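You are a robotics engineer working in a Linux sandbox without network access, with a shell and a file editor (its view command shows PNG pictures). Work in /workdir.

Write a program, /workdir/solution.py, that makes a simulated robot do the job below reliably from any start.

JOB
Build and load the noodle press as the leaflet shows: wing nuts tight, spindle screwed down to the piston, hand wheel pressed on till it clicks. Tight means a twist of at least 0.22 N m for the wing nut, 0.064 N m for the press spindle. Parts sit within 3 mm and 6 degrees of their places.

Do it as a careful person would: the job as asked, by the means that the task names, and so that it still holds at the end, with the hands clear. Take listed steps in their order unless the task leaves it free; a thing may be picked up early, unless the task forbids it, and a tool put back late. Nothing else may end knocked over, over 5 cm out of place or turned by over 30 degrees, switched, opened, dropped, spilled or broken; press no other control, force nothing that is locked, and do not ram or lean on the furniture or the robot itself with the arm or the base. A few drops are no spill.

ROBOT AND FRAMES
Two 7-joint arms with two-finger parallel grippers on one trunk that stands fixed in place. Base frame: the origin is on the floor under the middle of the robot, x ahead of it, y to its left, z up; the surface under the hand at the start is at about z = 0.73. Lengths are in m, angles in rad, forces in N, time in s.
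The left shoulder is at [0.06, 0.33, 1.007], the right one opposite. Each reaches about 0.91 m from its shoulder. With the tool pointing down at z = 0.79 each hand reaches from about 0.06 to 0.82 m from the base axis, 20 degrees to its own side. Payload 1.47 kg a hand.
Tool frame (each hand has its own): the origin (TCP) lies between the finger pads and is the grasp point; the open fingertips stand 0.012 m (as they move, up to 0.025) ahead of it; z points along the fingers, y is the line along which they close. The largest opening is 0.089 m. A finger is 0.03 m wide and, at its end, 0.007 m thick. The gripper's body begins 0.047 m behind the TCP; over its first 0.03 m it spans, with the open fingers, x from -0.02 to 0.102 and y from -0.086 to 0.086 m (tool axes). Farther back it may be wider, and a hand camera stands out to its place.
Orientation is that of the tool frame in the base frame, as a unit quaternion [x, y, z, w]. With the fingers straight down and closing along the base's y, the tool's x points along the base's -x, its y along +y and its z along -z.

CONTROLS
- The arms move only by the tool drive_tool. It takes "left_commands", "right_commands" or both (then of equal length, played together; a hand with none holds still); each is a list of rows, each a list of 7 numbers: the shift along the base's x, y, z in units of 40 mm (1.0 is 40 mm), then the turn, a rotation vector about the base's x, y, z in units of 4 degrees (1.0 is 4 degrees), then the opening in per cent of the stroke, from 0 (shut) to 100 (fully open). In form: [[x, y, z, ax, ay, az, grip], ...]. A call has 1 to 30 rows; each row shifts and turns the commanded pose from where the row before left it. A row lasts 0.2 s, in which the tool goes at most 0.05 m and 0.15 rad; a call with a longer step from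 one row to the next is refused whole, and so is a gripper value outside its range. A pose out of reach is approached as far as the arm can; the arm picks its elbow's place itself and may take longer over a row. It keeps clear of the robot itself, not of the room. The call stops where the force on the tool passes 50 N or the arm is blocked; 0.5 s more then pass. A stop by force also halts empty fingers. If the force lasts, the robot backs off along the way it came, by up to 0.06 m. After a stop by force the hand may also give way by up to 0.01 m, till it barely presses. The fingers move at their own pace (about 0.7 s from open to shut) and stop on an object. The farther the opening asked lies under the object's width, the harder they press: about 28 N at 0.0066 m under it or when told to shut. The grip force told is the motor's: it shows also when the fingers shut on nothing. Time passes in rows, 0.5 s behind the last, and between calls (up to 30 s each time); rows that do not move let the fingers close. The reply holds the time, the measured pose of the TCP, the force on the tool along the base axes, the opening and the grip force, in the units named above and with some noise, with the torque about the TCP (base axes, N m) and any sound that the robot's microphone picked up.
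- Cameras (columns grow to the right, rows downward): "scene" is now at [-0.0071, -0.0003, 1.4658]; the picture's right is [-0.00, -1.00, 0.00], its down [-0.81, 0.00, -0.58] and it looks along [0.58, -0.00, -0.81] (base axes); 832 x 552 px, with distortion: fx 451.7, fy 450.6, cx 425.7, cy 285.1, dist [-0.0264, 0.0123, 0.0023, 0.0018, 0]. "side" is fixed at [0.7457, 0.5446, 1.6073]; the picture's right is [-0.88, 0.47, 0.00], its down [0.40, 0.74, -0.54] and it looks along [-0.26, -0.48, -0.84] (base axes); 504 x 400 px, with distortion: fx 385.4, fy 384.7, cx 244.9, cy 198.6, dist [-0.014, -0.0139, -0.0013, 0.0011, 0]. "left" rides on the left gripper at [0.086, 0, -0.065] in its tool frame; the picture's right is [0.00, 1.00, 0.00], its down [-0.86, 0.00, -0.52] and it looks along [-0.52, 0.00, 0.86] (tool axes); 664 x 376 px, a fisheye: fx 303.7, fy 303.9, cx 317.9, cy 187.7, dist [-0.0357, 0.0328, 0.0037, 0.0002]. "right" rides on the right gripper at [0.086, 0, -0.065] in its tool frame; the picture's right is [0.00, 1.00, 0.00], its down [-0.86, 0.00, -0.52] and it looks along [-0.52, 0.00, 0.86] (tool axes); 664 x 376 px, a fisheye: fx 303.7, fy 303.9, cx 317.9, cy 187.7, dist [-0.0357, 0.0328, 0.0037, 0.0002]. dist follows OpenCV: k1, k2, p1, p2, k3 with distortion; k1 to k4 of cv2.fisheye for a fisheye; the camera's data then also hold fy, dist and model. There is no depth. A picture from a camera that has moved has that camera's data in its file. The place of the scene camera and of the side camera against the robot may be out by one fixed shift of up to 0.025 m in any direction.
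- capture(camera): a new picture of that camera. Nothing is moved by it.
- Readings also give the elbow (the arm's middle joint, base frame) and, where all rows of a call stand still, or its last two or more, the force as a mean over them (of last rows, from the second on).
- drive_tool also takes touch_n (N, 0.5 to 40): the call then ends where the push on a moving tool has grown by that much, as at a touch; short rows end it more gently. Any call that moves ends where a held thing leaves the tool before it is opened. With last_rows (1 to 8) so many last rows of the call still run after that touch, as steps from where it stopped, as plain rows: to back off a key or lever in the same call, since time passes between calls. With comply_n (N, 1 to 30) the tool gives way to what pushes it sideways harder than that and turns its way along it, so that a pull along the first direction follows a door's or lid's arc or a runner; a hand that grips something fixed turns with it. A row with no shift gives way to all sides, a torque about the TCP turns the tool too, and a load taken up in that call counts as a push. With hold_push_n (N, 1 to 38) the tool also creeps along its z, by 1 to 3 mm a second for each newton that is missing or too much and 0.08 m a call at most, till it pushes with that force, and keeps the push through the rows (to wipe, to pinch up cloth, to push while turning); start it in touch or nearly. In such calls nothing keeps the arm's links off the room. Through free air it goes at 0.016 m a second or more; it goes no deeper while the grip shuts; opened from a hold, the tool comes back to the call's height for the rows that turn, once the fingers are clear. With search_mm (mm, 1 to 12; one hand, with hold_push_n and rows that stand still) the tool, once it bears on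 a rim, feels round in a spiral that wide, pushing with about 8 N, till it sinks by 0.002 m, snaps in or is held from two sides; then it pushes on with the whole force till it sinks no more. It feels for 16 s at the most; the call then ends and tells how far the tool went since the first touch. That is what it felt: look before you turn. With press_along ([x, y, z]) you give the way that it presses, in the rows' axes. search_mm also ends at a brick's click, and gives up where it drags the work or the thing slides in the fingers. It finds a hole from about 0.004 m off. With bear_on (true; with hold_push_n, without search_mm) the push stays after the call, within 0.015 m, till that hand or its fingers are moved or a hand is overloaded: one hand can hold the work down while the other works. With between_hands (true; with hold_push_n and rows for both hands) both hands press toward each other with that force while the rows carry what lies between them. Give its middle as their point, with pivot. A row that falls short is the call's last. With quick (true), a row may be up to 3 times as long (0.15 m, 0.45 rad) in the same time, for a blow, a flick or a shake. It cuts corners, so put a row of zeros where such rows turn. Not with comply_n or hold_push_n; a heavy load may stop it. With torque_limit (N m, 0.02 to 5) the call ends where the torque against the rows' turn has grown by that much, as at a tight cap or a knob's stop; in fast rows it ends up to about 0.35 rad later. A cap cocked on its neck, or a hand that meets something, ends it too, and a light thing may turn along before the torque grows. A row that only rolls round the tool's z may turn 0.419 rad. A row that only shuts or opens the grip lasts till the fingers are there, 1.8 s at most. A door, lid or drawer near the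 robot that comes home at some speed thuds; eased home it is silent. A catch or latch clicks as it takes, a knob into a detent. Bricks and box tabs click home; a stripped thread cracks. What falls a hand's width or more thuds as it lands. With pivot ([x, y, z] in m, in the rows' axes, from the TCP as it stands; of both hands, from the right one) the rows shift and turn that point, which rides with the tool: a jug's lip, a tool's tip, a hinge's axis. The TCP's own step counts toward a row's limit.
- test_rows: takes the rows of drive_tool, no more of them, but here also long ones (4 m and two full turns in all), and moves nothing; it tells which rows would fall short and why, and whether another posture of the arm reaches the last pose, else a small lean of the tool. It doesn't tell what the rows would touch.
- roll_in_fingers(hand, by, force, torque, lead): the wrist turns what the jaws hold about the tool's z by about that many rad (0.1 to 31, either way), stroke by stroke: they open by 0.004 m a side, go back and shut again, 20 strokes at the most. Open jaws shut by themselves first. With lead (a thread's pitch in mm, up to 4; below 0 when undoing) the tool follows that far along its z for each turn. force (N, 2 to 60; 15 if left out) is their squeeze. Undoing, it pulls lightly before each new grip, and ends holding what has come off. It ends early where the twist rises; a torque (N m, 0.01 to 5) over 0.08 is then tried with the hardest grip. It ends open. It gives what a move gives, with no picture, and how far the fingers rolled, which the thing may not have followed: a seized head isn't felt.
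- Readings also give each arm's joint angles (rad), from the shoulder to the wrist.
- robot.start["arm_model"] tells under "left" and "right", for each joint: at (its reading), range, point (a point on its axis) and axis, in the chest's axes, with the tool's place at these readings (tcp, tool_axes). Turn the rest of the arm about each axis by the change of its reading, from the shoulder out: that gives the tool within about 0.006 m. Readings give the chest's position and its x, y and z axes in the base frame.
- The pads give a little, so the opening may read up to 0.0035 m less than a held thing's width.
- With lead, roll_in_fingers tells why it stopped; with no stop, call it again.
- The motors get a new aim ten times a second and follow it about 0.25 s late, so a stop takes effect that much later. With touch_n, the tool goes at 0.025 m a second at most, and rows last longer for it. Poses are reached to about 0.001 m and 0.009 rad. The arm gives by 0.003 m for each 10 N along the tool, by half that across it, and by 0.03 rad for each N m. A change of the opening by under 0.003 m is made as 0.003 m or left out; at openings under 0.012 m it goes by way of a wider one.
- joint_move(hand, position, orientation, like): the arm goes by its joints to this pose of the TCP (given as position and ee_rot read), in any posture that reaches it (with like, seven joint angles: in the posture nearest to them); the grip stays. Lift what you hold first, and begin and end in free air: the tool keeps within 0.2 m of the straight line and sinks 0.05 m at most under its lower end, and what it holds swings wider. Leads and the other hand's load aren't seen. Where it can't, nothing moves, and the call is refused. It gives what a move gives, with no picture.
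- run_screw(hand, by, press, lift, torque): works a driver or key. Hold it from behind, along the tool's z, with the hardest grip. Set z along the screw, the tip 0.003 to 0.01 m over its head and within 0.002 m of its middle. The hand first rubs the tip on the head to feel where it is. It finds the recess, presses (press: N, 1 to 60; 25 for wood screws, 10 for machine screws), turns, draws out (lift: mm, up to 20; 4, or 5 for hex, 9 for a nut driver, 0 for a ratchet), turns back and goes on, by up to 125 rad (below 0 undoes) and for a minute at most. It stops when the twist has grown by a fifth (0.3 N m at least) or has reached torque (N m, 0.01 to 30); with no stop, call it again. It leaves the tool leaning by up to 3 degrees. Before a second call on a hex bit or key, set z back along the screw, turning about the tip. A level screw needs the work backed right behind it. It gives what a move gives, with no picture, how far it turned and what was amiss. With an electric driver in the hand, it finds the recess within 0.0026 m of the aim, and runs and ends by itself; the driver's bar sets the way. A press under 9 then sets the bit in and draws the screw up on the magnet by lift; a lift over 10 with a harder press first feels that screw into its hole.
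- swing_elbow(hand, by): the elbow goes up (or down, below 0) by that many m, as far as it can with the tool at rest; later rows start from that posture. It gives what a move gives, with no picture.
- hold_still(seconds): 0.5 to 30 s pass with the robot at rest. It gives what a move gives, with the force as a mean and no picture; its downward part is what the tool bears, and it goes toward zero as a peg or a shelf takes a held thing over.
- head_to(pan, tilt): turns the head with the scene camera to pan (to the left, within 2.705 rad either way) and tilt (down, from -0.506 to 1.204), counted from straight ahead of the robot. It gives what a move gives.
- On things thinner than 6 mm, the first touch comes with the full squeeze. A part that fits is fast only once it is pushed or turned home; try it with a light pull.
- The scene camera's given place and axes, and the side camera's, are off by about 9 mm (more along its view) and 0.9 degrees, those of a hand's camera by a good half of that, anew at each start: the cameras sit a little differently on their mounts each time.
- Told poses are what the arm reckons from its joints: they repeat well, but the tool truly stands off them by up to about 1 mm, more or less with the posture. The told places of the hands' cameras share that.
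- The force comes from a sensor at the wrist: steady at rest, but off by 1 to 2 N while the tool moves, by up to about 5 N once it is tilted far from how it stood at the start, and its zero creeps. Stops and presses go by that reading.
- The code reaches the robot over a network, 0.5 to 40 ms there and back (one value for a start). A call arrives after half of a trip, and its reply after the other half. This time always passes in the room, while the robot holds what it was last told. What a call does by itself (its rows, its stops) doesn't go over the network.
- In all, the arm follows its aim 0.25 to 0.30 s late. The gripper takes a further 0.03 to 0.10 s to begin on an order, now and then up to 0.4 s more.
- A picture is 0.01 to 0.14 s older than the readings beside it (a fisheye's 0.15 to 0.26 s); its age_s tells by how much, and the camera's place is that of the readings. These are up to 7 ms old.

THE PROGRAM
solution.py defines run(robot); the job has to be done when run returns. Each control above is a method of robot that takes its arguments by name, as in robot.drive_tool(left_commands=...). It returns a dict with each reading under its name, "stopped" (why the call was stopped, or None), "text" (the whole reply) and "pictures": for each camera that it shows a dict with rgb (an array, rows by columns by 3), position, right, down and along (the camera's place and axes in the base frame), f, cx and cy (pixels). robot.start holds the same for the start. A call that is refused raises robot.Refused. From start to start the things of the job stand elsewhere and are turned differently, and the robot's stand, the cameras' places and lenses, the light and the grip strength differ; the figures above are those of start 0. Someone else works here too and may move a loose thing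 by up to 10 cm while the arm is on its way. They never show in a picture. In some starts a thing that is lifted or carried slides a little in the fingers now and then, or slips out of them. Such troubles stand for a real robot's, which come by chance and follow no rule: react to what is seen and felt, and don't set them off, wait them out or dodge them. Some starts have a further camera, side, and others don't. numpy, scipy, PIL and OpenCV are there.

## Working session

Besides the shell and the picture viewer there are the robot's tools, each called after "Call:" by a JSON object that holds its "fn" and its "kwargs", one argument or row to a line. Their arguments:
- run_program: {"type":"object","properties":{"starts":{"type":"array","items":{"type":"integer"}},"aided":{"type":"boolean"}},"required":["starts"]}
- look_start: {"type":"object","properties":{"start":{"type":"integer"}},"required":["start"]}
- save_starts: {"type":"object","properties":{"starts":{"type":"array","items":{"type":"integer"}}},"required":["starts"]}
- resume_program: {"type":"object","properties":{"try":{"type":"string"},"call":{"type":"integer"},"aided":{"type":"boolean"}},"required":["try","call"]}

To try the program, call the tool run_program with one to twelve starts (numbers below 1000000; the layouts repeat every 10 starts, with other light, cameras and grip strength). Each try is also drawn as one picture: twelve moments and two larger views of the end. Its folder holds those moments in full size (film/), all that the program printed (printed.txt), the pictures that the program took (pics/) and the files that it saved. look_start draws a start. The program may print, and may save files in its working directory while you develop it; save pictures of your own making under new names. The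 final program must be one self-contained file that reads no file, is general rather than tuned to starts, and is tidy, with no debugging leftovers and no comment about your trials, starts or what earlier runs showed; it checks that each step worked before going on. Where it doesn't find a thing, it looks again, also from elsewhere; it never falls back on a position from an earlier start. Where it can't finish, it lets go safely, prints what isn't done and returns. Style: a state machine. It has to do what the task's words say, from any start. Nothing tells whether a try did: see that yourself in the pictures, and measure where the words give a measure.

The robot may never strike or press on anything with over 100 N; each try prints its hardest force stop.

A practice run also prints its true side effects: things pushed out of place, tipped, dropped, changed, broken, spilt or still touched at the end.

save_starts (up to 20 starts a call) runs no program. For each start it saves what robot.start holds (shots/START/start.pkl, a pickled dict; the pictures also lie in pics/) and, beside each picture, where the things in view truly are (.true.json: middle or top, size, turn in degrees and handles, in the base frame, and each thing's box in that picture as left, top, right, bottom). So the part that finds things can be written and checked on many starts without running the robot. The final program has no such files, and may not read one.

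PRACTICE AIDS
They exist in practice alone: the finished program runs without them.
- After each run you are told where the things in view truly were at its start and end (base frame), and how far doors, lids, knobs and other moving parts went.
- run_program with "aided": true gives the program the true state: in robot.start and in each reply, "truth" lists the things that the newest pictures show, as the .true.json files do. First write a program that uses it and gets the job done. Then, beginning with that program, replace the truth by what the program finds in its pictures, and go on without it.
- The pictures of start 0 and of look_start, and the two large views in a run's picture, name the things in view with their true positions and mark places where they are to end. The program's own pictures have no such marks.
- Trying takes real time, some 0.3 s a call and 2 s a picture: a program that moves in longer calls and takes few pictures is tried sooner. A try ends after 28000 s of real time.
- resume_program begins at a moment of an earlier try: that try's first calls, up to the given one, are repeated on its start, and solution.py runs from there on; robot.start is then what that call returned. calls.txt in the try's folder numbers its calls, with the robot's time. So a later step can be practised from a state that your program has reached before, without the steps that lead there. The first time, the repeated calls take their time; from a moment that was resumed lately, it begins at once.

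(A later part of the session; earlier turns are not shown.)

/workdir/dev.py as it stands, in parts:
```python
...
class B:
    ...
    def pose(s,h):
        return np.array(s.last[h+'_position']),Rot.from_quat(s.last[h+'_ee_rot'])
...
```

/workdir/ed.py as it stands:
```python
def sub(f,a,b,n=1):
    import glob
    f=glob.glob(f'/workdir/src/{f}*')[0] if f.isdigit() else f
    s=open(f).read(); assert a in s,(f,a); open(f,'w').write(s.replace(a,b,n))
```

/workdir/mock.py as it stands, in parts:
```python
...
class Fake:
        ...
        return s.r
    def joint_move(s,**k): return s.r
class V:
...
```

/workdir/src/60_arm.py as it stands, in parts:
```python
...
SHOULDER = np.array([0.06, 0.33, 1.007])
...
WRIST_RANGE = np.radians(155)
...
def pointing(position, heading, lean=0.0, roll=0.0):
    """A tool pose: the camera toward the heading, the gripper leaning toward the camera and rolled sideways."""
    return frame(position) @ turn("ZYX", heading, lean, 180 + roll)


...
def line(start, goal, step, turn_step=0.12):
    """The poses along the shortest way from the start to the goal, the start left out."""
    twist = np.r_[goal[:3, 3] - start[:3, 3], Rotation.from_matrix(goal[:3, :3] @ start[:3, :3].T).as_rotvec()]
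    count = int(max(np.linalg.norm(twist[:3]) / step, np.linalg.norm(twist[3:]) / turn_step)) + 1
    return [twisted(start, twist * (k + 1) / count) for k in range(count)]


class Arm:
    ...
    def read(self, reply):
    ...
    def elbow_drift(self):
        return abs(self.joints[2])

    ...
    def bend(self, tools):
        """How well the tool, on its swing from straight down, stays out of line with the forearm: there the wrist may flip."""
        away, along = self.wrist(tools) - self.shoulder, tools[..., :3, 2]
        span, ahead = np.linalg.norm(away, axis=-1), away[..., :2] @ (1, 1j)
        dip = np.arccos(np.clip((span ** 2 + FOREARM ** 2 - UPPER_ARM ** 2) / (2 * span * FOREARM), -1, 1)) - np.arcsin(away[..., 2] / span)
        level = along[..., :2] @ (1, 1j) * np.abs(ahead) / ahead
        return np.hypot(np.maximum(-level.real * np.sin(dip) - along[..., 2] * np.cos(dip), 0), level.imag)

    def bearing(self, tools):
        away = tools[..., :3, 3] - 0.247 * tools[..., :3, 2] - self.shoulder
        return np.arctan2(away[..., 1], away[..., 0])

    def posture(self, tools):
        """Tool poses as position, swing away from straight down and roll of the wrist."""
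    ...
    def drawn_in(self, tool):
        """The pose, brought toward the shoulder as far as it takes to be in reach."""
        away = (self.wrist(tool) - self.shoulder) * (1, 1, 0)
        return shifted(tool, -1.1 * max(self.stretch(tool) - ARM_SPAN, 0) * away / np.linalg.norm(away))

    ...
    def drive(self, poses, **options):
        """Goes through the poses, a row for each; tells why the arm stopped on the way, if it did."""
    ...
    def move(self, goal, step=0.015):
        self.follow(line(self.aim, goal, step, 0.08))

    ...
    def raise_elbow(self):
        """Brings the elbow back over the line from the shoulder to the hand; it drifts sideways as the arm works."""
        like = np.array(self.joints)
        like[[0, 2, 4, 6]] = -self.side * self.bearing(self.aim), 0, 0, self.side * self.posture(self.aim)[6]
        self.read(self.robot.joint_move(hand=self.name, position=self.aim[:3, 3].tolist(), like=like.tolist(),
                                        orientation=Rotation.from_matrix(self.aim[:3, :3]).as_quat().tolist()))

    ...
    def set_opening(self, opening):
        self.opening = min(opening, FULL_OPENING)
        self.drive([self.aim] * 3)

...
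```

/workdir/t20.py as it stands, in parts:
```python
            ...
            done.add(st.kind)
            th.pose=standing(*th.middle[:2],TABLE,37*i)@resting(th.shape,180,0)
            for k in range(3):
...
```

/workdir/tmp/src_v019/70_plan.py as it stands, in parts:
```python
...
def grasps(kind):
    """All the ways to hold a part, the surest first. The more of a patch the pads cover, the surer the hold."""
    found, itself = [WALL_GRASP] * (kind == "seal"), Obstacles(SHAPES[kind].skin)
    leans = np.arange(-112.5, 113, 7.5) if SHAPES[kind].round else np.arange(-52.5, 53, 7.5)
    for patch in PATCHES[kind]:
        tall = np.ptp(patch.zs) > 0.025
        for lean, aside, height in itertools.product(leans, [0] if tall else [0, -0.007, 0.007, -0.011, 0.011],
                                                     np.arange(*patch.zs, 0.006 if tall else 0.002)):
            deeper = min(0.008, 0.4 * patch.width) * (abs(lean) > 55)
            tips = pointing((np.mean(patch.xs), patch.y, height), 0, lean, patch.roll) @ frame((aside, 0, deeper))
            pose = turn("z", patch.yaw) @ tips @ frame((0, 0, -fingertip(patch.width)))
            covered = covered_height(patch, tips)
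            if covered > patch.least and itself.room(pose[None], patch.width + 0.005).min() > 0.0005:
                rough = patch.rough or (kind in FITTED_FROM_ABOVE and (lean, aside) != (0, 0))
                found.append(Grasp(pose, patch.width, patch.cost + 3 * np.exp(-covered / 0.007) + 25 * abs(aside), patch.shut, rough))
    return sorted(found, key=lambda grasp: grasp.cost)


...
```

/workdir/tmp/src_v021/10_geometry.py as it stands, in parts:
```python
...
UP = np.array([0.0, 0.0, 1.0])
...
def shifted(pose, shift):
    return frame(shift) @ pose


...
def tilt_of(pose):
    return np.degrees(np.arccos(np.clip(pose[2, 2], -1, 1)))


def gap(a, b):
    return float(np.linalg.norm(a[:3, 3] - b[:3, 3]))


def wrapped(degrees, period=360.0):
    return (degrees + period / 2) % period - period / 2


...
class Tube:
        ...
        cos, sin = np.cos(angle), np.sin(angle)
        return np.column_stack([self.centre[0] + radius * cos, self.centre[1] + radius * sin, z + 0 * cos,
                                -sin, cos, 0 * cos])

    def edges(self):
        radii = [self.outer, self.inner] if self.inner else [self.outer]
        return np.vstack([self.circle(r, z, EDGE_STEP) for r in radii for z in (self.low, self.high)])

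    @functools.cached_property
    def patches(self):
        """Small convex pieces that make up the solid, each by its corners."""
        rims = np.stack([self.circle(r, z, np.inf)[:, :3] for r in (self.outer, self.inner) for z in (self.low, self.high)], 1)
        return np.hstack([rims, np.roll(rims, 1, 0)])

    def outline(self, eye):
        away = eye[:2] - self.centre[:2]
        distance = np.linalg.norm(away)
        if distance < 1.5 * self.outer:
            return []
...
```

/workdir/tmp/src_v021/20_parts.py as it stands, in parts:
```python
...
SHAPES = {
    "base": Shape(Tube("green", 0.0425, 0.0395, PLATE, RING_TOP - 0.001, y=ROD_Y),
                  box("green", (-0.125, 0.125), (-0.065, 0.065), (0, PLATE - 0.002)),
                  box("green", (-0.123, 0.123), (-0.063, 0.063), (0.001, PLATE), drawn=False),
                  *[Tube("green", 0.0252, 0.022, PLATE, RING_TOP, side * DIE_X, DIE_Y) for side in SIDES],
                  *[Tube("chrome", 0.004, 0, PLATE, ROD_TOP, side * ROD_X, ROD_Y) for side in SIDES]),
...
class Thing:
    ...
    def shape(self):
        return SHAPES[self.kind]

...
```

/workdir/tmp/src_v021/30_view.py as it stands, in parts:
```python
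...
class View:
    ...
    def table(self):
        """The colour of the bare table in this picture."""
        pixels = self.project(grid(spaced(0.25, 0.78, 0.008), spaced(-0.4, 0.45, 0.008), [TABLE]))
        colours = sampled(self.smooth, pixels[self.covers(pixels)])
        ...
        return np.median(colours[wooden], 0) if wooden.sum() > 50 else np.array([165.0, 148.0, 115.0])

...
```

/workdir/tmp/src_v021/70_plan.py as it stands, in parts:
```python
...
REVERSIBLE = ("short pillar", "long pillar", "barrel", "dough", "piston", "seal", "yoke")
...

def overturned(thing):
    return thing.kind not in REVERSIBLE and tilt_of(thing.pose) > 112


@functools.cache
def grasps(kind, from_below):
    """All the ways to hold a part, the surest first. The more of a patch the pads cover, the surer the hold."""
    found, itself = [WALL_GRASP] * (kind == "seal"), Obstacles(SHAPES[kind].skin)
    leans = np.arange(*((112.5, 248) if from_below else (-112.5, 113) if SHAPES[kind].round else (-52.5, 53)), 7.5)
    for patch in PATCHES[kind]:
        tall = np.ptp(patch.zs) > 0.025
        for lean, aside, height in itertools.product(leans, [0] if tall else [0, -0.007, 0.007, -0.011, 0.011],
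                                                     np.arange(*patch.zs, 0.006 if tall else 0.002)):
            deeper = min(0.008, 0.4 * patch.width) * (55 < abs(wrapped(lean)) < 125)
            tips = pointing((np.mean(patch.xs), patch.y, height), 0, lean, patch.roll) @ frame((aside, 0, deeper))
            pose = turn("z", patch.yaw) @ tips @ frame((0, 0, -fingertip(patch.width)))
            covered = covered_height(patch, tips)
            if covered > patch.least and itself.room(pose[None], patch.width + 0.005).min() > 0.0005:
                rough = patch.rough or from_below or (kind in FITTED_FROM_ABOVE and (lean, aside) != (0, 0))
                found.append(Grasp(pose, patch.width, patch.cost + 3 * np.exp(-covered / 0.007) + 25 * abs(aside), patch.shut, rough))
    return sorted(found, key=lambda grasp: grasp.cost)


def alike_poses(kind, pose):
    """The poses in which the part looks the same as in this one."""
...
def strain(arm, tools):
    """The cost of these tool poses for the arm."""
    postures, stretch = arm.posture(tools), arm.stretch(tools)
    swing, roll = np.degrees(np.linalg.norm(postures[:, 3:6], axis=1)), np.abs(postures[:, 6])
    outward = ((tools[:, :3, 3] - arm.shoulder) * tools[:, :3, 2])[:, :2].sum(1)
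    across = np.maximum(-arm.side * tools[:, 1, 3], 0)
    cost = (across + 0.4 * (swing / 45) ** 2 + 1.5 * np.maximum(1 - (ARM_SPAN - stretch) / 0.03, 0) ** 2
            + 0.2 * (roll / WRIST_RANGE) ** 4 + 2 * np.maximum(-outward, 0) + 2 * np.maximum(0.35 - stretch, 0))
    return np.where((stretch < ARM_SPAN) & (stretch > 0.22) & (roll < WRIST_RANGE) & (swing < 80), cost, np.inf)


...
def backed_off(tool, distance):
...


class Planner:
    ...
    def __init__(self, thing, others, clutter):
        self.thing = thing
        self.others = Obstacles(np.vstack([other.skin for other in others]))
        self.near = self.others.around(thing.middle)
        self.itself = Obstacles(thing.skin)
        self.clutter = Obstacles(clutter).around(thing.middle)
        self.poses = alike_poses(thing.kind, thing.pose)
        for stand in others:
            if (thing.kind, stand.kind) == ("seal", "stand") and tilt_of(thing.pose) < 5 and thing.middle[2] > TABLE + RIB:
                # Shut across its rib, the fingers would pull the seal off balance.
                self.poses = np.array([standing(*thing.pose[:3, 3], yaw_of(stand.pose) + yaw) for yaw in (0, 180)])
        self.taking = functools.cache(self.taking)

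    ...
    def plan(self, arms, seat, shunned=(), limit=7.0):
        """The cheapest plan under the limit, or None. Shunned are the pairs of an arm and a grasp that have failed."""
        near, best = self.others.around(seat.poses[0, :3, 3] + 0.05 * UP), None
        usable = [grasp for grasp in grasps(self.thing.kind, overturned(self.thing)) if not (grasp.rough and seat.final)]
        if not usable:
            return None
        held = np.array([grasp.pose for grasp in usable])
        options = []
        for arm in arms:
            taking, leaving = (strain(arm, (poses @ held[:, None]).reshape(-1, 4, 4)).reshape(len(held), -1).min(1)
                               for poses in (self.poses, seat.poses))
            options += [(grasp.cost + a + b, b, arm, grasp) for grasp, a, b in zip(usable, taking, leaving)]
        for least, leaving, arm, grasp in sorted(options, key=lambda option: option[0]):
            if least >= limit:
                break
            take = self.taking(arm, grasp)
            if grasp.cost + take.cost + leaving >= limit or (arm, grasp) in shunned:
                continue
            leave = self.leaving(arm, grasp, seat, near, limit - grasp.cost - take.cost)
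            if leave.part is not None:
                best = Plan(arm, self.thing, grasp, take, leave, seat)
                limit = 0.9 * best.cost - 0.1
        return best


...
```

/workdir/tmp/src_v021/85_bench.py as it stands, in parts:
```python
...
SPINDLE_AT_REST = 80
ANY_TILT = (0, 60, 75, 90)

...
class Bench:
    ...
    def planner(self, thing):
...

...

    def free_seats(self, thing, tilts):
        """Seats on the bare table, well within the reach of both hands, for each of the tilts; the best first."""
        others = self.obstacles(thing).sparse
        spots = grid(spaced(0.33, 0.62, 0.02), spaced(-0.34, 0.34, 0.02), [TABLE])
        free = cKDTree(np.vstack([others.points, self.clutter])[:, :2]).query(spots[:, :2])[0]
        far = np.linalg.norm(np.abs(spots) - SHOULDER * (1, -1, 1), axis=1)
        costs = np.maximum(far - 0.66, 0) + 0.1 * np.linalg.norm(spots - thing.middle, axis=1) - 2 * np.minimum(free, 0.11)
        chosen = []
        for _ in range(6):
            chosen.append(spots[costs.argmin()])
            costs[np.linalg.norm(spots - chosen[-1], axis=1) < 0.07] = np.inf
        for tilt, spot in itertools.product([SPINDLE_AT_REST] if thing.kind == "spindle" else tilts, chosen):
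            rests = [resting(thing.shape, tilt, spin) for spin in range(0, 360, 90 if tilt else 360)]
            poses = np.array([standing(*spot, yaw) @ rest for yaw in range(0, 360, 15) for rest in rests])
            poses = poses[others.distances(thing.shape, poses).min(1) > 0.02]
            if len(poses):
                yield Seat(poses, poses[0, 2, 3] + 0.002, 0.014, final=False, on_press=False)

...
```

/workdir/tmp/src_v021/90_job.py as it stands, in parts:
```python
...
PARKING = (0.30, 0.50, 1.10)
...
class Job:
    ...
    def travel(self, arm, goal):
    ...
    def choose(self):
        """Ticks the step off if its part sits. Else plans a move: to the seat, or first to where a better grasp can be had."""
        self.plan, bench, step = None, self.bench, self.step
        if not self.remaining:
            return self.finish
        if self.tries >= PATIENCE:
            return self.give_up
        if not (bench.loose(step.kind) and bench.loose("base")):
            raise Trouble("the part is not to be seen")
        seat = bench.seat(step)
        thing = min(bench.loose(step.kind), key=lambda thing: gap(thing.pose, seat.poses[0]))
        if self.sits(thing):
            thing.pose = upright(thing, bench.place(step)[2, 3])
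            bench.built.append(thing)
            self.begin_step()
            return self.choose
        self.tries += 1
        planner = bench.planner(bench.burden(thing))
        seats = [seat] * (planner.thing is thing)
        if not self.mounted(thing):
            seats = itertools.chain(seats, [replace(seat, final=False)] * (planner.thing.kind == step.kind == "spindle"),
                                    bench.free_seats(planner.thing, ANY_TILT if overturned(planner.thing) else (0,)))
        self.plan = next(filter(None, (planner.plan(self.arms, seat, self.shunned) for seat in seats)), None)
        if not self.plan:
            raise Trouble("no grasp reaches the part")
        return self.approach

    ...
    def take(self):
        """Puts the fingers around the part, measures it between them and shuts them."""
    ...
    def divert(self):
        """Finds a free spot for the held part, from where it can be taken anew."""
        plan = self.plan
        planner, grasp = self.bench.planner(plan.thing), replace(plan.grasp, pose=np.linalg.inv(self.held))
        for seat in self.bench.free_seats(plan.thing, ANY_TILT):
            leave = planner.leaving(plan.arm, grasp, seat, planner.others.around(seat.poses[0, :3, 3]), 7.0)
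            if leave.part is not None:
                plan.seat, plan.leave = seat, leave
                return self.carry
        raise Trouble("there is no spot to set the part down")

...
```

```bash
cd /workdir && cat > /tmp/e1.py <<'E'
from ed import sub
sub('70','''            + 0.2 * (roll / WRIST_RANGE) ** 4 + 2 * np.maximum(-outward, 0) + 2 * np.maximum(0.35 - stretch, 0))
''','''            + 0.2 * (roll / WRIST_RANGE) ** 4 + 2 * np.maximum(-outward, 0) + 2 * np.maximum(0.35 - stretch, 0)
            + 2.5 * np.maximum(1 - arm.bend(tools) / 0.5, 0))
''')
sub('70','''def overturned(thing):
    return thing.kind not in REVERSIBLE and tilt_of(thing.pose) > 112


@functools.cache
def grasps(kind, from_below):
''','''@functools.cache
def grasps(kind, fallen):
''')
sub('70','''    leans = np.arange(*((112.5, 248) if from_below else (-112.5, 113) if SHAPES[kind].round else (-52.5, 53)), 7.5)
''','''    widest = 180 if fallen else 112.5 if SHAPES[kind].round else 52.5
    leans = np.arange(-widest, widest + 1, 7.5)
''')
sub('70','(55 < abs(wrapped(lean)) < 125)','(55 < abs(lean) < 125)')
sub('70','rough = patch.rough or from_below or (kind','rough = patch.rough or (kind')
sub('70','''grasps(self.thing.kind, overturned(self.thing)) if''','''grasps(self.thing.kind, self.fallen) if''')
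sub('70','''        self.poses = alike_poses(thing.kind, thing.pose)
''','''        self.poses = alike_poses(thing.kind, thing.pose)
        self.fallen = thing.kind not in REVERSIBLE and tilt_of(thing.pose) > (100 if thing.shape.round else 45)
''')
sub('90','ANY_TILT if overturned(planner.thing) else (0,)','tilt_of(planner.thing.pose) - 45 if planner.fallen else 0')
sub('90','free_seats(plan.thing, ANY_TILT)','free_seats(plan.thing, 90)')
sub('85','ANY_TILT = (0, 60, 75, 90)','TILTS = np.array([0, 20, 40, 60, 75, 90])')
sub('85','''    def free_seats(self, thing, tilts):
        """Seats on the bare table, well within the reach of both hands, for each of the tilts; the best first."""
''','''    def free_seats(self, thing, most_tilt):
        """Seats on the bare table, well within the reach of both hands; the most upright and the best first."""
''')
sub('85','''        for tilt, spot in itertools.product([SPINDLE_AT_REST] if thing.kind == "spindle" else tilts, chosen):
''','''        tilts = [SPINDLE_AT_REST] if thing.kind == "spindle" else TILTS[TILTS <= most_tilt]
        for tilt, spot in itertools.product(tilts, chosen):
''')
E
PYTHONPATH=$PYTHONPATH:/workdir python3 /tmp/e1.py; export OMP_NUM_THREADS=1 OPENBLAS_NUM_THREADS=1; (timeout 550 python3 t9.py 0 1 2 3 4 > tmp/o1 2>&1 & timeout 550 python3 t9.py 5 6 7 8 9 > tmp/o2 2>&1; wait); cat tmp/o1 tmp/o2 > tmp/plans_after; grep -E "b0\.[0-3]|NONE" tmp/plans_after; echo; diff <(sed 's/ [0-9]*s$//' tmp/plans_before) <(sed 's/ [0-9]*s$//' tmp/plans_after) | grep "^>" 
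```

```text
> 0 short pillar F l 1.6 (0.1 0.2 1.2) w25 lean -30/-0 tip [ 0.  0. 27.] drop 3 | sw30 r-47 s0.481 b0.54 | sw30 r-109 s0.364 b0.85
> 0 short pillar F l 1.5 (0.1 0.2 1.2) w25 lean -30/-0 tip [ 0.  0. 27.] drop 3 | sw30 r44 s0.535 b0.60 | sw30 r-56 s0.407 b0.54
> 0 dough        F l 3.7 (0.5 1.2 2.0) w32 lean -45/-0 tip [ 5.  0. 34.] drop 40 | sw45 r-32 s0.629 b0.56 | sw45 r-91 s0.379 b0.87
> 0 bridge       S r 2.5 (2.0 0.2 0.3) w32 lean -0/22 tip [ 0. 10. 19.] drop 0 | sw22 r-27 s0.618 b0.78 | sw22 r49 s0.456 b0.56
> 0 bridge       F l 1.4 (1.2 0.2 0.0) w21 lean -0/-0 tip [34.  0.  3.] drop 0 | sw0 r37 s0.250 b0.55 | sw0 r34 s0.463 b0.93
> 1 short pillar F r 2.0 (0.1 0.4 1.6) w25 lean -30/-0 tip [ 0.  0. 15.] drop 18 | sw30 r56 s0.494 b0.61 | sw30 r97 s0.488 b0.87
> 2 spindle      P r 2.2 (0.9 1.0 0.3) w28 lean -38/-0 tip [-6.  0. 48.] drop 0 | sw46 r-73 s0.478 b0.84 | sw37 r-35 s0.377 b0.52
> 3 short pillar F l 1.6 (0.1 0.2 1.2) w25 lean -30/-0 tip [ 0.  0. 27.] drop 3 | sw30 r59 s0.385 b0.53 | sw30 r-106 s0.330 b0.82
> 3 short pillar F l 1.5 (0.1 0.2 1.2) w25 lean -30/-0 tip [ 0.  0. 27.] drop 3 | sw30 r40 s0.522 b0.55 | sw30 r-71 s0.400 b0.66
> 3 long pillar  F l 1.1 (0.0 0.1 0.9) w25 lean -22/-0 tip [ 0.  0. 36.] drop 0 | sw22 r0 s0.596 b0.70 | sw22 r22 s0.371 b0.51
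> 3 bridge       S l 2.5 (2.0 0.1 0.3) w32 lean -0/22 tip [ 0. 10. 19.] drop 0 | sw22 r26 s0.613 b0.76 | sw22 r53 s0.451 b0.58
> 3 bridge       F l 1.4 (1.2 0.1 0.0) w21 lean -0/-0 tip [-34.   0.   3.] drop 0 | sw0 r-47 s0.487 b0.79 | sw0 r42 s0.384 b0.90
> 4 short pillar F r 1.5 (0.1 0.2 1.2) w25 lean -30/-0 tip [ 0.  0. 27.] drop 3 | sw30 r62 s0.446 b0.61 | sw30 r62 s0.395 b0.58
> 4 short pillar F l 1.9 (0.1 0.2 1.6) w25 lean -30/-0 tip [ 0.  0. 15.] drop 18 | sw30 r44 s0.498 b0.52 | sw30 r-65 s0.387 b0.59
> 5 short pillar F l 1.6 (0.1 0.2 1.4) w25 lean -30/-0 tip [ 0.  0. 21.] drop 10 | sw30 r-51 s0.434 b0.51 | sw30 r-70 s0.371 b0.61
> 5 short pillar F l 1.6 (0.1 0.2 1.3) w25 lean -30/-0 tip [ 0.  0. 27.] drop 3 | sw30 r63 s0.400 b0.58 | sw30 r-47 s0.476 b0.55
> 5 seal         S r 2.0 (0.9 0.5 0.6) w40 lean -0/22 tip [ 0.  0. -6.] drop 14 | sw22 r-44 s0.606 b0.80 | sw22 r-59 s0.405 b0.52
> 5 seal         F r 2.0 (1.0 0.5 0.5) w11 lean -0/-0 tip [ 0. 14.  2.] drop 14 | sw0 r-51 s0.472 b0.77 | sw0 r6 s0.373 b0.80
> 5 spindle      P r 2.0 (0.8 0.4 0.7) w28 lean 60/-0 tip [-1. -0. 50.] drop 0 | sw26 r-54 s0.288 b0.64 | sw60 r-68 s0.410 b1.00
> 6 short pillar F l 1.8 (0.1 0.2 1.5) w25 lean -30/-0 tip [ 0.  0. 15.] drop 18 | sw30 r-60 s0.460 b0.60 | sw30 r52 s0.417 b0.51
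> 6 short pillar F r 1.9 (0.1 0.2 1.6) w25 lean -30/-0 tip [ 0.  0. 15.] drop 18 | sw30 r70 s0.401 b0.62 | sw30 r97 s0.500 b0.88
> 6 bridge       S r 2.4 (2.0 0.2 0.2) w32 lean -0/22 tip [ 0. 10. 19.] drop 0 | sw22 r-27 s0.618 b0.78 | sw22 r-76 s0.419 b0.68
> 6 bridge       F r 1.3 (1.2 0.0 0.0) w21 lean -0/-0 tip [-34.   0.   3.] drop 0 | sw0 r25 s0.418 b0.71 | sw0 r63 s0.543 b0.97
> 6 spindle      S r 2.5 (1.4 0.6 0.5) w28 lean -128/-0 tip [-4.  0. 70.] drop 0 | sw28 r-47 s0.607 b0.91 | sw47 r117 s0.346 b0.92
> 6 spindle      P r 1.4 (0.7 0.4 0.3) w28 lean -38/-0 tip [ 0.  0. 52.] drop 0 | sw42 r64 s0.342 b0.89 | sw37 r-39 s0.424 b0.59
> 7 short pillar F l 1.5 (0.1 0.2 1.2) w25 lean -30/-0 tip [ 0.  0. 27.] drop 6 | sw30 r-52 s0.579 b0.73 | sw30 r-95 s0.446 b0.84
> 7 short pillar F l 1.8 (0.1 0.2 1.6) w25 lean -30/-0 tip [ 0.  0. 15.] drop 18 | sw30 r57 s0.479 b0.60 | sw30 r51 s0.468 b0.55
> 9 short pillar F l 1.9 (0.1 0.2 1.7) w25 lean -30/-0 tip [ 0.  0. 15.] drop 18 | sw30 r-61 s0.400 b0.55 | sw30 r49 s0.518 b0.61
```

```bash
cd /workdir && cat > /tmp/e1.py <<'E'
from ed import sub
sub('60','''    def elbow_drift(self):
        return abs(self.joints[2])
''','''    def drift(self):
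        """How far the arm has left its plain posture as it worked: by an elbow that went sideways or a wrist that flipped."""
        return max(abs(self.joints[2]), abs(self.joints[4]) - 1.2, np.pi * (self.joints[5] < 0))
''')
sub('60','''        self.joints = reply[f"{self.name}_joint angles"]
''','''        self.joints, self.elbow = reply[f"{self.name}_joint angles"], reply[f"{self.name}_elbow"]
''')
sub('60','''    def raise_elbow(self):
        """Brings the elbow back over the line from the shoulder to the hand; it drifts sideways as the arm works."""
        like = np.array(self.joints)
        like[[0, 2, 4, 6]] = -self.side * self.bearing(self.aim), 0, 0, self.side * self.posture(self.aim)[6]
        self.read(self.robot.joint_move(hand=self.name, position=self.aim[:3, 3].tolist(), like=like.tolist(),
                                        orientation=Rotation.from_matrix(self.aim[:3, :3]).as_quat().tolist()))
''','''    def lift_elbow(self):
        self.read(self.robot.swing_elbow(hand=self.name, by=0.4))

    def straighten_out(self, goal):
        """Goes by the joints to a pose in free air near the shoulder, and into the plain posture."""
        like = np.array([-self.side * self.bearing(goal), -0.6, 0, 2.2, 0, 1.55, self.side * self.posture(goal)[6]])
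        self.read(self.robot.joint_move(hand=self.name, position=goal[:3, 3].tolist(), like=like.tolist(),
                                        orientation=Rotation.from_matrix(goal[:3, :3]).as_quat().tolist()))
        self.aim = self.pose
''')
sub('90','''opening, load))

''','''opening, load))
        if arm.elbow[2] < SHOULDER[2] + 0.03:
            arm.lift_elbow()

''')
sub('90','''        parking = pointing(np.multiply(PARKING, (1, arm.side, 1)), 30 * arm.side)
        if gap(arm.aim, parking) > 0.02:
            self.travel(arm, parking)
        if arm.elbow_drift > 0.35:
            arm.raise_elbow()
''','''        """Brings the arm to its own side; where rows do not get there, by its joints from high over the table."""
        parking = pointing(np.multiply(PARKING, (1, arm.side, 1)), 30 * arm.side)
        try:
            if gap(arm.aim, parking) > 0.02:
                self.travel(arm, parking)
        except Trouble:
            arm.lift_elbow()
            arm.drive(line(arm.aim, shifted(arm.aim, (PARKING[2] - arm.aim[2, 3]) * UP), 0.02))
            if arm.pose[2, 3] < PARKING[2] - 0.06:
                raise
        if arm.drift > 0.35 or gap(arm.aim, parking) > 0.02:
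            arm.straighten_out(parking)
''')
sub('90','arm.elbow_drift > 0.7','arm.drift > 0.7')
sub('90','''        arm.set_opening(max(plan.take.opening, arm.opening))
        arm.move(arm.drawn_in(backed_off(arm.aim, 0.05)), 0.008)
        return self.search
''','''        arm.set_opening(max(plan.take.opening, arm.opening))
        arm.drive(line(arm.aim, arm.drawn_in(backed_off(arm.aim, 0.05)), 0.008))
        arm.lift_elbow()
        return self.search
''')
E
PYTHONPATH=$PYTHONPATH:/workdir python3 /tmp/e1.py; sed -i 's/    def joint_move(s,\*\*k): return s.r/    def joint_move(s,**k): return s.r\n    swing_elbow=joint_move/' mock.py
sed -i 's/resting(th.shape,180,0)/resting(th.shape,*((125,90) if st.kind=="wing nut" else (180,0)))/' t20.py
export OMP_NUM_THREADS=1 OPENBLAS_NUM_THREADS=1; (timeout 550 python3 t20.py 0 8 > tmp/o1 2>&1 & timeout 550 python3 t20.py 3 6 "wing nut" "copper die" > tmp/o2 2>&1; wait); cat tmp/o1 tmp/o2; sed -n '/^approach \[17\] spindle #/,/^choose \[18\]/p' runs/021_start36/log.txt | grep -av "capture\|truth-bel" | cut -c1-230 | head -90
```

```text
0 bowl       tilt 180->60 S l 4.8 (2.3 0.8 1.7) w79 lean -135 tip [8. 0. 5.] drop 10 | sw45 r-135 s0.349 b0.45 | sw75 r57 s0.363 b0.73 3s
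0 bowl       tilt 60->0 F r 1.7 (0.8 0.5 0.4) w6 lean 30 tip [-10.  40.  19.] drop 0 | sw28 r135 s0.428 b0.96 | sw32 r-144 s0.403 b0.53 1s
0 copper die tilt 180->75 S r 3.4 (2.1 0.7 0.6) w41 lean 120 tip [-10.  -0.  -2.] drop 6 | sw60 r-87 s0.366 b0.88 | sw45 r-80 s0.351 b0.83 4s
0 copper die tilt 75->0 F r 2.2 (0.7 0.5 1.0) w52 lean -60 tip [ 7. -0. 19.] drop 0 | sw20 r72 s0.444 b0.94 | sw60 r89 s0.326 b0.88 2s
0 sieve      tilt 180->60 S l 2.2 (0.1 1.0 1.1) w59 lean 112 tip [-7. -0. 14.] drop 10 | sw67 r-70 s0.322 b0.83 | sw52 r52 s0.292 b0.95 1s
0 sieve      tilt 60->0 F l 2.5 (1.0 0.5 0.9) w59 lean -22 tip [ 0.  0. 29.] drop 0 | sw39 r-44 s0.232 b0.85 | sw22 r-65 s0.360 b0.60 2s
0 brass die  tilt 180->75 S r 3.6 (2.1 0.8 0.7) w41 lean 120 tip [-10.  -0.  -2.] drop 6 | sw60 r-122 s0.359 b0.98 | sw45 r-59 s0.271 b0.88 5s
0 brass die  tilt 75->0 F r 2.4 (0.8 0.3 1.2) w52 lean -60 tip [10. -0. 24.] drop 3 | sw15 r69 s0.235 b0.68 | sw60 r70 s0.360 b0.79 2s
0 wing nut   tilt 125->60 S r 2.3 (1.3 0.0 1.0) w41 lean -180 tip [ 0.  0. 21.] drop 3 | sw2 r-21 s0.388 b0.63 | sw67 r97 s0.379 b0.95 9s
0 wing nut   tilt 60->0 S r 1.8 (1.0 0.0 0.7) w41 lean -0 tip [ 0.  7. 17.] drop 0 | sw0 r65 s0.393 b0.69 | sw60 r95 s0.368 b0.90 0s
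0 wing nut   tilt 0->0 F r 1.2 (1.2 0.0 0.0) w18 lean -0 tip [0. 0. 2.] drop 0 | sw0 r-24 s0.389 b0.67 | sw0 r-5 s0.436 b0.93 0s
0 wheel      tilt 180->75 S r 2.9 (1.5 0.8 0.6) w58 lean 120 tip [-12.  -0.  -2.] drop 3 | sw60 r123 s0.342 b0.97 | sw45 r-60 s0.320 b0.90 4s
0 wheel      tilt 75->0 S r 2.0 (0.6 0.2 1.1) w58 lean -60 tip [ 7. -0.  8.] drop 10 | sw15 r77 s0.268 b0.67 | sw60 r124 s0.353 b0.97 0s
0 wheel      tilt 0->0 F l 1.0 (0.8 0.2 0.0) w58 lean -0 tip [0. 0. 2.] drop 0 | sw0 r-1 s0.493 b0.79 | sw0 r6 s0.459 b0.97 0s
8 bowl       tilt 180->60 S l 4.3 (1.9 1.3 1.1) w79 lean 112 tip [-10.  -0.   2.] drop 14 | sw67 r-47 s0.484 b0.60 | sw52 r-69 s0.477 b0.97 1s
8 bowl       tilt 60->0 F l 1.3 (0.7 0.6 0.1) w6 lean -0 tip [  0. -40.  16.] drop 0 | sw48 r-36 s0.450 b0.97 | sw12 r-74 s0.481 b0.65 0s
8 copper die tilt 180->75 S r 3.7 (2.1 0.9 0.7) w41 lean 120 tip [-10.  -0.  -2.] drop 6 | sw60 r47 s0.356 b0.54 | sw45 r56 s0.319 b0.91 4s
8 copper die tilt 75->0 F r 2.2 (0.9 0.8 0.5) w52 lean 22 tip [ 0.  0. 14.] drop 0 | sw52 r123 s0.316 b0.94 | sw22 r120 s0.390 b0.56 0s
8 sieve      tilt 180->60 S l 2.0 (0.1 0.9 1.0) w59 lean 112 tip [-7. -0. 14.] drop 10 | sw67 r-57 s0.363 b0.70 | sw52 r-69 s0.476 b0.97 1s
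8 sieve      tilt 60->0 F l 2.8 (1.0 0.6 1.1) w59 lean 22 tip [ 0.  0. 29.] drop 0 | sw37 r-111 s0.468 b0.94 | sw22 r-129 s0.505 b0.68 2s
8 brass die  tilt 180->75 S r 3.6 (2.1 0.8 0.7) w41 lean 120 tip [-10.  -0.  -2.] drop 6 | sw60 r121 s0.332 b0.97 | sw45 r59 s0.283 b0.88 3s
8 brass die  tilt 75->0 F r 2.3 (0.9 1.1 0.3) w52 lean 7 tip [ 0.  0. 13.] drop 3 | sw67 r132 s0.365 b1.00 | sw7 r92 s0.445 b0.84 1s
8 wing nut   tilt 125->60 S r 2.4 (1.3 0.0 1.1) w41 lean -180 tip [ 0.  0. 21.] drop 3 | sw2 r-75 s0.578 b0.90 | sw67 r-126 s0.332 b0.98 8s
8 wing nut   tilt 60->0 S r 2.0 (1.2 0.4 0.4) w41 lean -0 tip [0. 0. 9.] drop 0 | sw30 r-62 s0.264 b0.79 | sw30 r-111 s0.246 b0.74 0s
8 wing nut   tilt 0->0 F l 1.4 (1.2 0.2 0.0) w18 lean -0 tip [0. 0. 2.] drop 0 | sw0 r-87 s0.519 b0.83 | sw0 r7 s0.537 b0.97 0s
8 wheel      tilt 180->75 S r 4.5 (1.5 1.9 1.1) w58 lean -142 tip [9. 0. 3.] drop 3 | sw37 r-127 s0.618 b0.75 | sw67 r-127 s0.336 b0.99 3s
8 wheel      tilt 75->0 S r 2.2 (0.6 0.3 1.3) w58 lean -60 tip [ 7. -0.  2.] drop 14 | sw15 r-73 s0.236 b0.67 | sw60 r-124 s0.315 b0.95 0s
8 wheel      tilt 0->0 F r 1.1 (0.8 0.3 0.0) w58 lean -0 tip [0. 0. 2.] drop 0 | sw0 r4 s0.224 b0.51 | sw0 r6 s0.486 b0.97 0s
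3 copper die tilt 180->75 S r 3.7 (2.1 0.9 0.7) w41 lean 120 tip [-10.  -0.  -2.] drop 6 | sw60 r-126 s0.282 b0.96 | sw45 r59 s0.283 b0.88 4s
3 copper die tilt 75->0 F r 2.2 (0.9 0.6 0.7) w52 lean -38 tip [ 0.  0. 14.] drop 0 | sw37 r-58 s0.282 b0.87 | sw37 r85 s0.378 b0.74 1s
3 wing nut   tilt 125->60 S r 2.4 (1.3 0.1 1.0) w41 lean -180 tip [ 0.  0. 21.] drop 3 | sw2 r100 s0.508 b0.82 | sw67 r89 s0.377 b0.93 10s
3 wing nut   tilt 60->0 S l 1.9 (1.2 0.3 0.5) w41 lean 0 tip [0. 0. 9.] drop 3 | sw22 r-54 s0.451 b0.58 | sw37 r-75 s0.537 b0.94 0s
3 wing nut   tilt 0->0 F l 1.2 (1.2 0.1 0.0) w18 lean -0 tip [0. 0. 2.] drop 0 | sw0 r-1 s0.514 b0.82 | sw0 r3 s0.353 b0.92 0s
6 copper die tilt 180->75 S r 3.7 (2.1 1.0 0.7) w41 lean 120 tip [-10.  -0.  -2.] drop 6 | sw60 r116 s0.275 b0.93 | sw45 r-72 s0.393 b0.90 4s
6 copper die tilt 75->0 F r 1.9 (0.9 0.4 0.6) w52 lean -38 tip [ 0.  0. 14.] drop 0 | sw44 r40 s0.351 b0.82 | sw37 r-99 s0.556 b0.94 0s
6 wing nut   tilt 125->60 S l 2.4 (1.3 0.1 1.1) w41 lean -180 tip [ 0.  0. 21.] drop 3 | sw2 r-89 s0.430 b0.72 | sw67 r-83 s0.375 b0.91 8s
6 wing nut   tilt 60->0 S r 2.1 (1.3 0.1 0.7) w41 lean 15 tip [0. 0. 9.] drop 10 | sw19 r38 s0.328 b0.61 | sw45 r70 s0.380 b0.89 0s
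6 wing nut   tilt 0->0 F l 1.2 (1.2 0.1 0.0) w18 lean -0 tip [0. 0. 2.] drop 0 | sw0 r-70 s0.434 b0.73 | sw0 r-3 s0.530 b0.97 0s
approach [17] spindle #582
  #583 t1204  r n19  [0.7334, -0.2592, 0.8408] F [0.48, 0.55, 0.85] T [-0.01, 0.06, -0.04] w 0.0239 0.0 q [ 15  56  -7 -11  53] 
    fit spindle 0.46 d [ -0.94  -1.3  -11.97] rot [-3.54 -3.94  0.38] at [0.7228, -0.2808, 0.7447]
take [17] spindle #584
  #585 t1205  r n6  [0.7275, -0.2637, 0.8037] F [0.58, 0.61, 1.15] T [-0.02, 0.09, -0.06] w 0.0239 0.1 q [ 18  53 -10 -15  58] 
  #586 t1208  r n10 {'touch_n': 3.5} [0.7293, -0.2761, 0.7723] F [0.4, 0.3, 1.8] T [-0.01, 0.09, -0.07] w 0.0239 0.0 q [ 17  56 -10 -15  58] stopped in row 9 (right hand): the force on the tool changed by as muc
  TROUBLE the hand met something on its way to the part
PRINT spindle: the hand met something on its way to the part
recover [17] spindle #586
  #587 t1209  r n3  [0.7292, -0.2761, 0.7723] F [0.6, 0.62, 1.62] T [-0.02, 0.1, -0.07] w 0.0239 0.0 q [ 17  56 -10 -15  58] 
  #588 t1211  r n10  [0.7276, -0.2577, 0.8192] F [0.41, 0.52, 1.09] T [-0.01, 0.08, -0.06] w 0.0239 0.0 q [ 19  53 -10 -14  57] 
search [17] spindle #588
  #589 t1217  r n23  [0.7126, -0.3482, 0.9796] F [-0.04, 0.36, 0.85] T [-0.06, 0.03, -0.02] w 0.0889 0.0 q [  9  41 -18  12 116] 
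  #591 t1220  r n14  [0.7358, -0.3531, 0.9796] F [0.07, 0.51, 1.02] T [-0.1, 0.07, -0.02] w 0.0889 0.0 q [  2  49 -10   7  69] 
  #593 t1223  r n14  [0.7354, -0.3258, 0.9799] F [-0.06, 0.3, 0.86] T [-0.07, 0.02, -0.01] w 0.0889 0.1 q [ 1 49 -2  2 23] 
  #595 t1227  r n14  [0.7334, -0.2864, 0.9795] F [0.07, 0.47, 0.9] T [-0.1, 0.02, -0.02] w 0.0889 0.1 q [  1  48   6  -4 -22] 
  #597 t1230  r n14  [0.7327, -0.2589, 0.9796] F [0.17, 0.16, 0.83] T [-0.04, 0.07, -0.02] w 0.0889 0.1 q [  1  49  13 -10 -68] 
  #599 t1234  r n14  [0.7098, -0.2662, 0.9801] F [-0.01, 0.36, 0.78] T [-0.08, 0.03, -0.01] w 0.0889 0.0 q [  -6   41   21  -14 -115] 
    fit spindle 0.38 d [ 1.98  1.48 10.68] rot [ 2.63  3.04 -1.04] at [0.7248, -0.2793, 0.7554]
    fit spindle 0.38 d [ 1.98  1.48 10.62] rot [ 2.6   3.01 -1.04] at [0.7248, -0.2793, 0.7554]
  found [('spindle', '', [0.751, -0.305, 0.748], 101)] cpu 0.6
choose [17] spindle #600
  PLAN spindle S right cost 4.0 (1.5 2.1 0.4) w 0.012 lean -105/-0 tip [ 5. -0. 11.] drop 0.006 | sw15 r-49 s0.637 | sw25 r-108 s0.314 cpu 1.8
approach [17] spindle #600
  #601 t1243  r n30  [0.7396, -0.2657, 0.8398] F [0.5, 0.8, 0.1] T [-0.1, 0.09, -0.04] w 0.0236 0.2 q [ 12  73 -11  -2  48] 
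  #602 t1244  r n3  [0.7395, -0.2656, 0.8403] F [0.21, 0.8, 0.86] T [-0.09, 0.03, -0.02] w 0.0236 0.1 q [ 12  73 -11  -2  48] 
    fit spindle 0.47 d [-0.87  0.02 -0.43] rot [ 0.61  0.64 -0.06] at [0.7239, -0.2793, 0.755]
take [17] spindle #603
  #604 t1246  r n5  [0.7402, -0.2719, 0.8167] F [0.22, 0.79, 0.76] T [-0.11, 0.02, -0.02] w 0.0236 0.1 q [ 12  73 -11  -1  48] 
  #605 t1248  r n11 {'touch_n': 3.5} [0.7354, -0.282, 0.7721] F [0.3, 0.7, 0.9] T [-0.08, 0.05, -0.03] w 0.0236 0.0 q [ 13  69 -14   1  47] 
  #606 t1250  r n4  [0.7355, -0.282, 0.7725] F [0.28, 0.72, 0.95] T [-0.07, 0.04, -0.02] w 0.0236 0.1 q [ 13  69 -14   1  47] 
    fit spindle 0.46 d [-0.18 -0.59  0.14] rot [-0.58 -0.8   0.55] at [0.7237, -0.2799, 0.7551]
  #608 t1251  r n4  [0.7342, -0.2822, 0.7735] F [0.22, 0.82, 0.95] T [-0.09, 0.03, -0.02] w 0.0236 0.1 q [ 14  67 -14   0  47] 
  #609 t1252  r n3  [0.7342, -0.2822, 0.7736] F [0.22, 0.77, 1.08] T [-0.08, 0.05, -0.03] w 0.011 28.6 q [ 14  67 -14   0  47] 
    inhand spindle 0.0015 0.41 d [-0.03  0.65  0.46] rot [ 0.    0.65 -0.  ]
carry [17] spindle #610
  #611 t1254  r n8  [0.7345, -0.2815, 0.8057] F [0.1, 0.7, 1.4] T [-0.05, 0.01, -0.02] w 0.0 23.1 q [ 14  65 -14   0  47] stopped in row 5 (right hand): the held thing left the tool; the comma
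  TROUBLE stopped in row 5 (right hand): the held thing left the tool; the commanded pose is now the measured one
PRINT spindle: stopped in row 5 (right hand): the held thing left the tool; the commanded pose is now the measured one
recover [17] spindle #611
  #612 t1255  r n3  [0.7346, -0.2816, 0.8054] F [0.13, 0.82, 1.02] T [-0.08, 0.02, -0.02] w 0.0 23.1 q [ 14  65 -14   0  47] 
  #613 t1256  r n3  [0.7346, -0.2816, 0.8054] F [0.2, 0.85, 1.05] T [-0.09, 0.03, -0.04] w 0.0239 0.0 q [ 14  65 -14   0  47] 
  #614 t1259  r n10  [0.729, -0.2715, 0.8534] F [0.19, 0.7, 0.87] T [-0.05, 0.03, -0.03] w 0.0239 0.0 q [ 15  61 -14   0  47] 
search [17] spindle #614
  #615 t1264  r n21  [0.7122, -0.3473, 0.9795] F [0.05, 0.34, 0.83] T [-0.07, 0.05, -0.01] w 0.0889 0.0 q [ 13  41 -25  17 114] 
  #617 t1267  r n14  [0.7354, -0.3523, 0.9801] F [-0.11, 0.47, 0.99] T [-0.08, 0.02, -0.02] w 0.0889 0.1 q [  5  50 -16  12  67] 
  #619 t1270  r n14  [0.7343, -0.3248, 0.9804] F [-0.08, 0.45, 0.85] T [-0.08, 0.02, 0.0] w 0.0889 0.0 q [ 4 48 -8  6 21] 
  #621 t1274  r n14  [0.7335, -0.2856, 0.9799] F [0.02, 0.29, 0.96] T [-0.08, 0.04, -0.02] w 0.0889 0.0 q [  4  48   0   0 -24] 
  #623 t1277  r n14  [0.7323, -0.2585, 0.9801] F [-0.06, 0.34, 0.95] T [-0.08, 0.04, -0.01] w 0.0889 0.0 q [  3  49   7  -6 -69] 
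  #625 t1280  r n14  [0.7101, -0.2653, 0.9801] F [-0.08, 0.4, 0.89] T [-0.11, 0.02, -0.02] w 0.0889 0.2 q [  -3   41   16  -10 -117] 
    fit spindle 0.02 d [0.69 1.56 3.06] rot [0.67 0.1  0.02] at [0.7513, -0.3032, 0.7331]
    fit spindle 0.03 d [ 7.18 -4.73  0.47] rot [ 1.45  1.6  -0.03] at [0.7578, -0.3095, 0.7305]
  found [('spindle', '', [0.749, -0.302, 0.749], 102)] cpu 6.8
choose [17] spindle #626
  PLAN spindle S right cost 3.8 (1.2 2.2 0.4) w 0.012 lean -105/-0 tip [ 5. -0. 17.] drop 0.006 | sw15 r-46 s0.638 | sw25 r-108 s0.312 cpu 1.7
approach [17] spindle #626
  #627 t1296  r n30  [0.7399, -0.2676, 0.8403] F [0.4, 1.1, 0.5] T [-0.13, 0.07, -0.02] w 0.0236 0.1 q [ 12  72 -14   1  45] 
  #628 t1297  r n3  [0.7399, -0.2678, 0.8408] F [0.25, 0.85, 1.03] T [-0.09, 0.05, -0.02] w 0.0236 0.1 q [ 12  72 -14   1  45] 
    fit spindle 0.49 d [0.27 0.96 0.21] rot [ 1.06  1.69 -1.52] at [0.7217, -0.277, 0.7568]
take [17] spindle #629
  #630 t1298  r n5  [0.7399, -0.2677, 0.8408] F [0.2, 0.9, 1.1] T [-0.09, 0.04, -0.02] w 0.0236 0.1 q [ 12  72 -14   1  45]  right hand out of reach, approached as far as the arm can: row 1 (row 1: the arm is stretched; short by 0
  TROUBLE the arm fell short
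PRINT spindle: the arm fell short
recover [17] spindle #630
  #631 t1299  r n3  [0.7399, -0.2677, 0.8408] F [0.24, 0.86, 1.04] T [-0.09, 0.04, -0.02] w 0.0236 0.0 q [ 12  72 -14   1  45] 
  #632 t1302  r n10  [0.7192, -0.2621, 0.8887] F [0.28, 0.87, 0.9] T [-0.11, 0.05, -0.02] w 0.0236 0.0 q [ 16  57 -14   0  45] 
search [17] spindle #632
  #633 t1307  r n21  [0.7138, -0.3442, 0.9799] F [-0.1, 0.68, 0.86] T [-0.13, 0.02, -0.02] w 0.0885 0.1 q [ 13  42 -26  17 114] 
  #635 t1310  r n14  [0.7367, -0.3492, 0.9797] F [-0.19, 0.54, 0.95] T [-0.09, 0.0, -0.02] w 0.0885 0.1 q [  5  50 -17  13  67] 
  #637 t1314  r n15  [0.735, -0.3216, 0.9793] F [-0.02, 0.53, 0.9] T [-0.09, 0.03, -0.02] w 0.0885 0.1 q [ 5 48 -9  7 21] 
  #639 t1317  r n14  [0.734, -0.2829, 0.9796] F [-0.04, 0.5, 0.95] T [-0.09, 0.01, -0.02] w 0.0885 0.1 q [  4  48  -1   1 -24] 
  #641 t1321  r n14  [0.7327, -0.2557, 0.98] F [0.0, 0.54, 0.98] T [-0.11, 0.02, -0.01] w 0.0885 0.0 q [  3  50   7  -5 -69] 
  #643 t1324  r n14  [0.7102, -0.2622, 0.9801] F [0.0, 0.63, 0.84] T [-0.14, 0.04, -0.02] w 0.0885 0.0 q [  -3   41   15  -10 -117] 
    fit spindle 0.37 d [-0.12 -1.1  -0.37] rot [-1.06 -1.71  1.5 ] at [0.7216, -0.2781, 0.7564]
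    fit spindle 0.37 d [-0.12 -1.11 -0.39] rot [-1.07 -1.73  1.5 ] at [0.7216, -0.2781, 0.7564]
  found [('spindle', '', [0.749, -0.302, 0.748], 102)] cpu 0.6
choose [17] spindle #644
  PLAN spindle S right cost 3.8 (1.2 2.2 0.4) w 0.012 lean -105/-0 tip [ 5. -0. 17.] drop 0.006 | sw15 r-46 s0.638 | sw25 r-108 s0.312 cpu 1.5
approach [17] spindle #644
  #645 t1334  r n30  [0.7381, -0.2683, 0.8469] F [0.2, 0.9, 0.9] T [-0.11, 0.04, -0.02] w 0.0239 0.1 q [ 12  72 -14   2  44]  right hand out of reach, approached as far as the arm can: row 30 (row 30: the arm is stretched; short b
  #646 t1336  r n3  [0.7383, -0.2687, 0.8459] F [0.23, 0.9, 0.95] T [-0.1, 0.03, -0.02] w 0.0239 0.0 q [ 12  72 -14   2  44] 
    fit spindle 0.50 d [-1.72 -1.3   0.16] rot [1.44 1.33 1.01] at [0.7198, -0.2794, 0.7565]
take [17] spindle #647
  #648 t1338  r n6  [0.7391, -0.2765, 0.8157] F [0.18, 0.89, 0.86] T [-0.12, 0.02, 0.0] w 0.0239 0.2 q [ 11  76 -14   2  43] 
  #649 t1340  r n10 {'touch_n': 3.5} [0.7365, -0.2846, 0.7725] F [0.1, 0.9, 1.1] T [-0.11, 0.01, 0.0] w 0.0239 0.1 q [ 12  70 -12   0  43] 
  #650 t1341  r n4  [0.7365, -0.2845, 0.7727] F [0.08, 0.88, 1.06] T [-0.1, 0.01, 0.01] w 0.0239 0.1 q [ 12  70 -12   0  43] 
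    fit spindle 0.35 d [ 1.24  0.93 -0.14] rot [-1.59 -1.6  -0.86] at [0.7211, -0.2785, 0.7564]
  #652 t1343  r n4  [0.736, -0.2839, 0.7734] F [0.27, 0.86, 0.89] T [-0.1, 0.05, -0.01] w 0.0239 0.1 q [ 13  67 -12  -1  45] 
  #653 t1344  r n3  [0.736, -0.2837, 0.7734] F [0.21, 1.22, 1.08] T [-0.08, 0.06, -0.01] w 0.0118 28.3 q [ 13  67 -13  -1  45] 
    inhand spindle 0.0015 0.43 d [-0.05  0.77  0.7 ] rot [ 0.    0.42 -0.  ]
```

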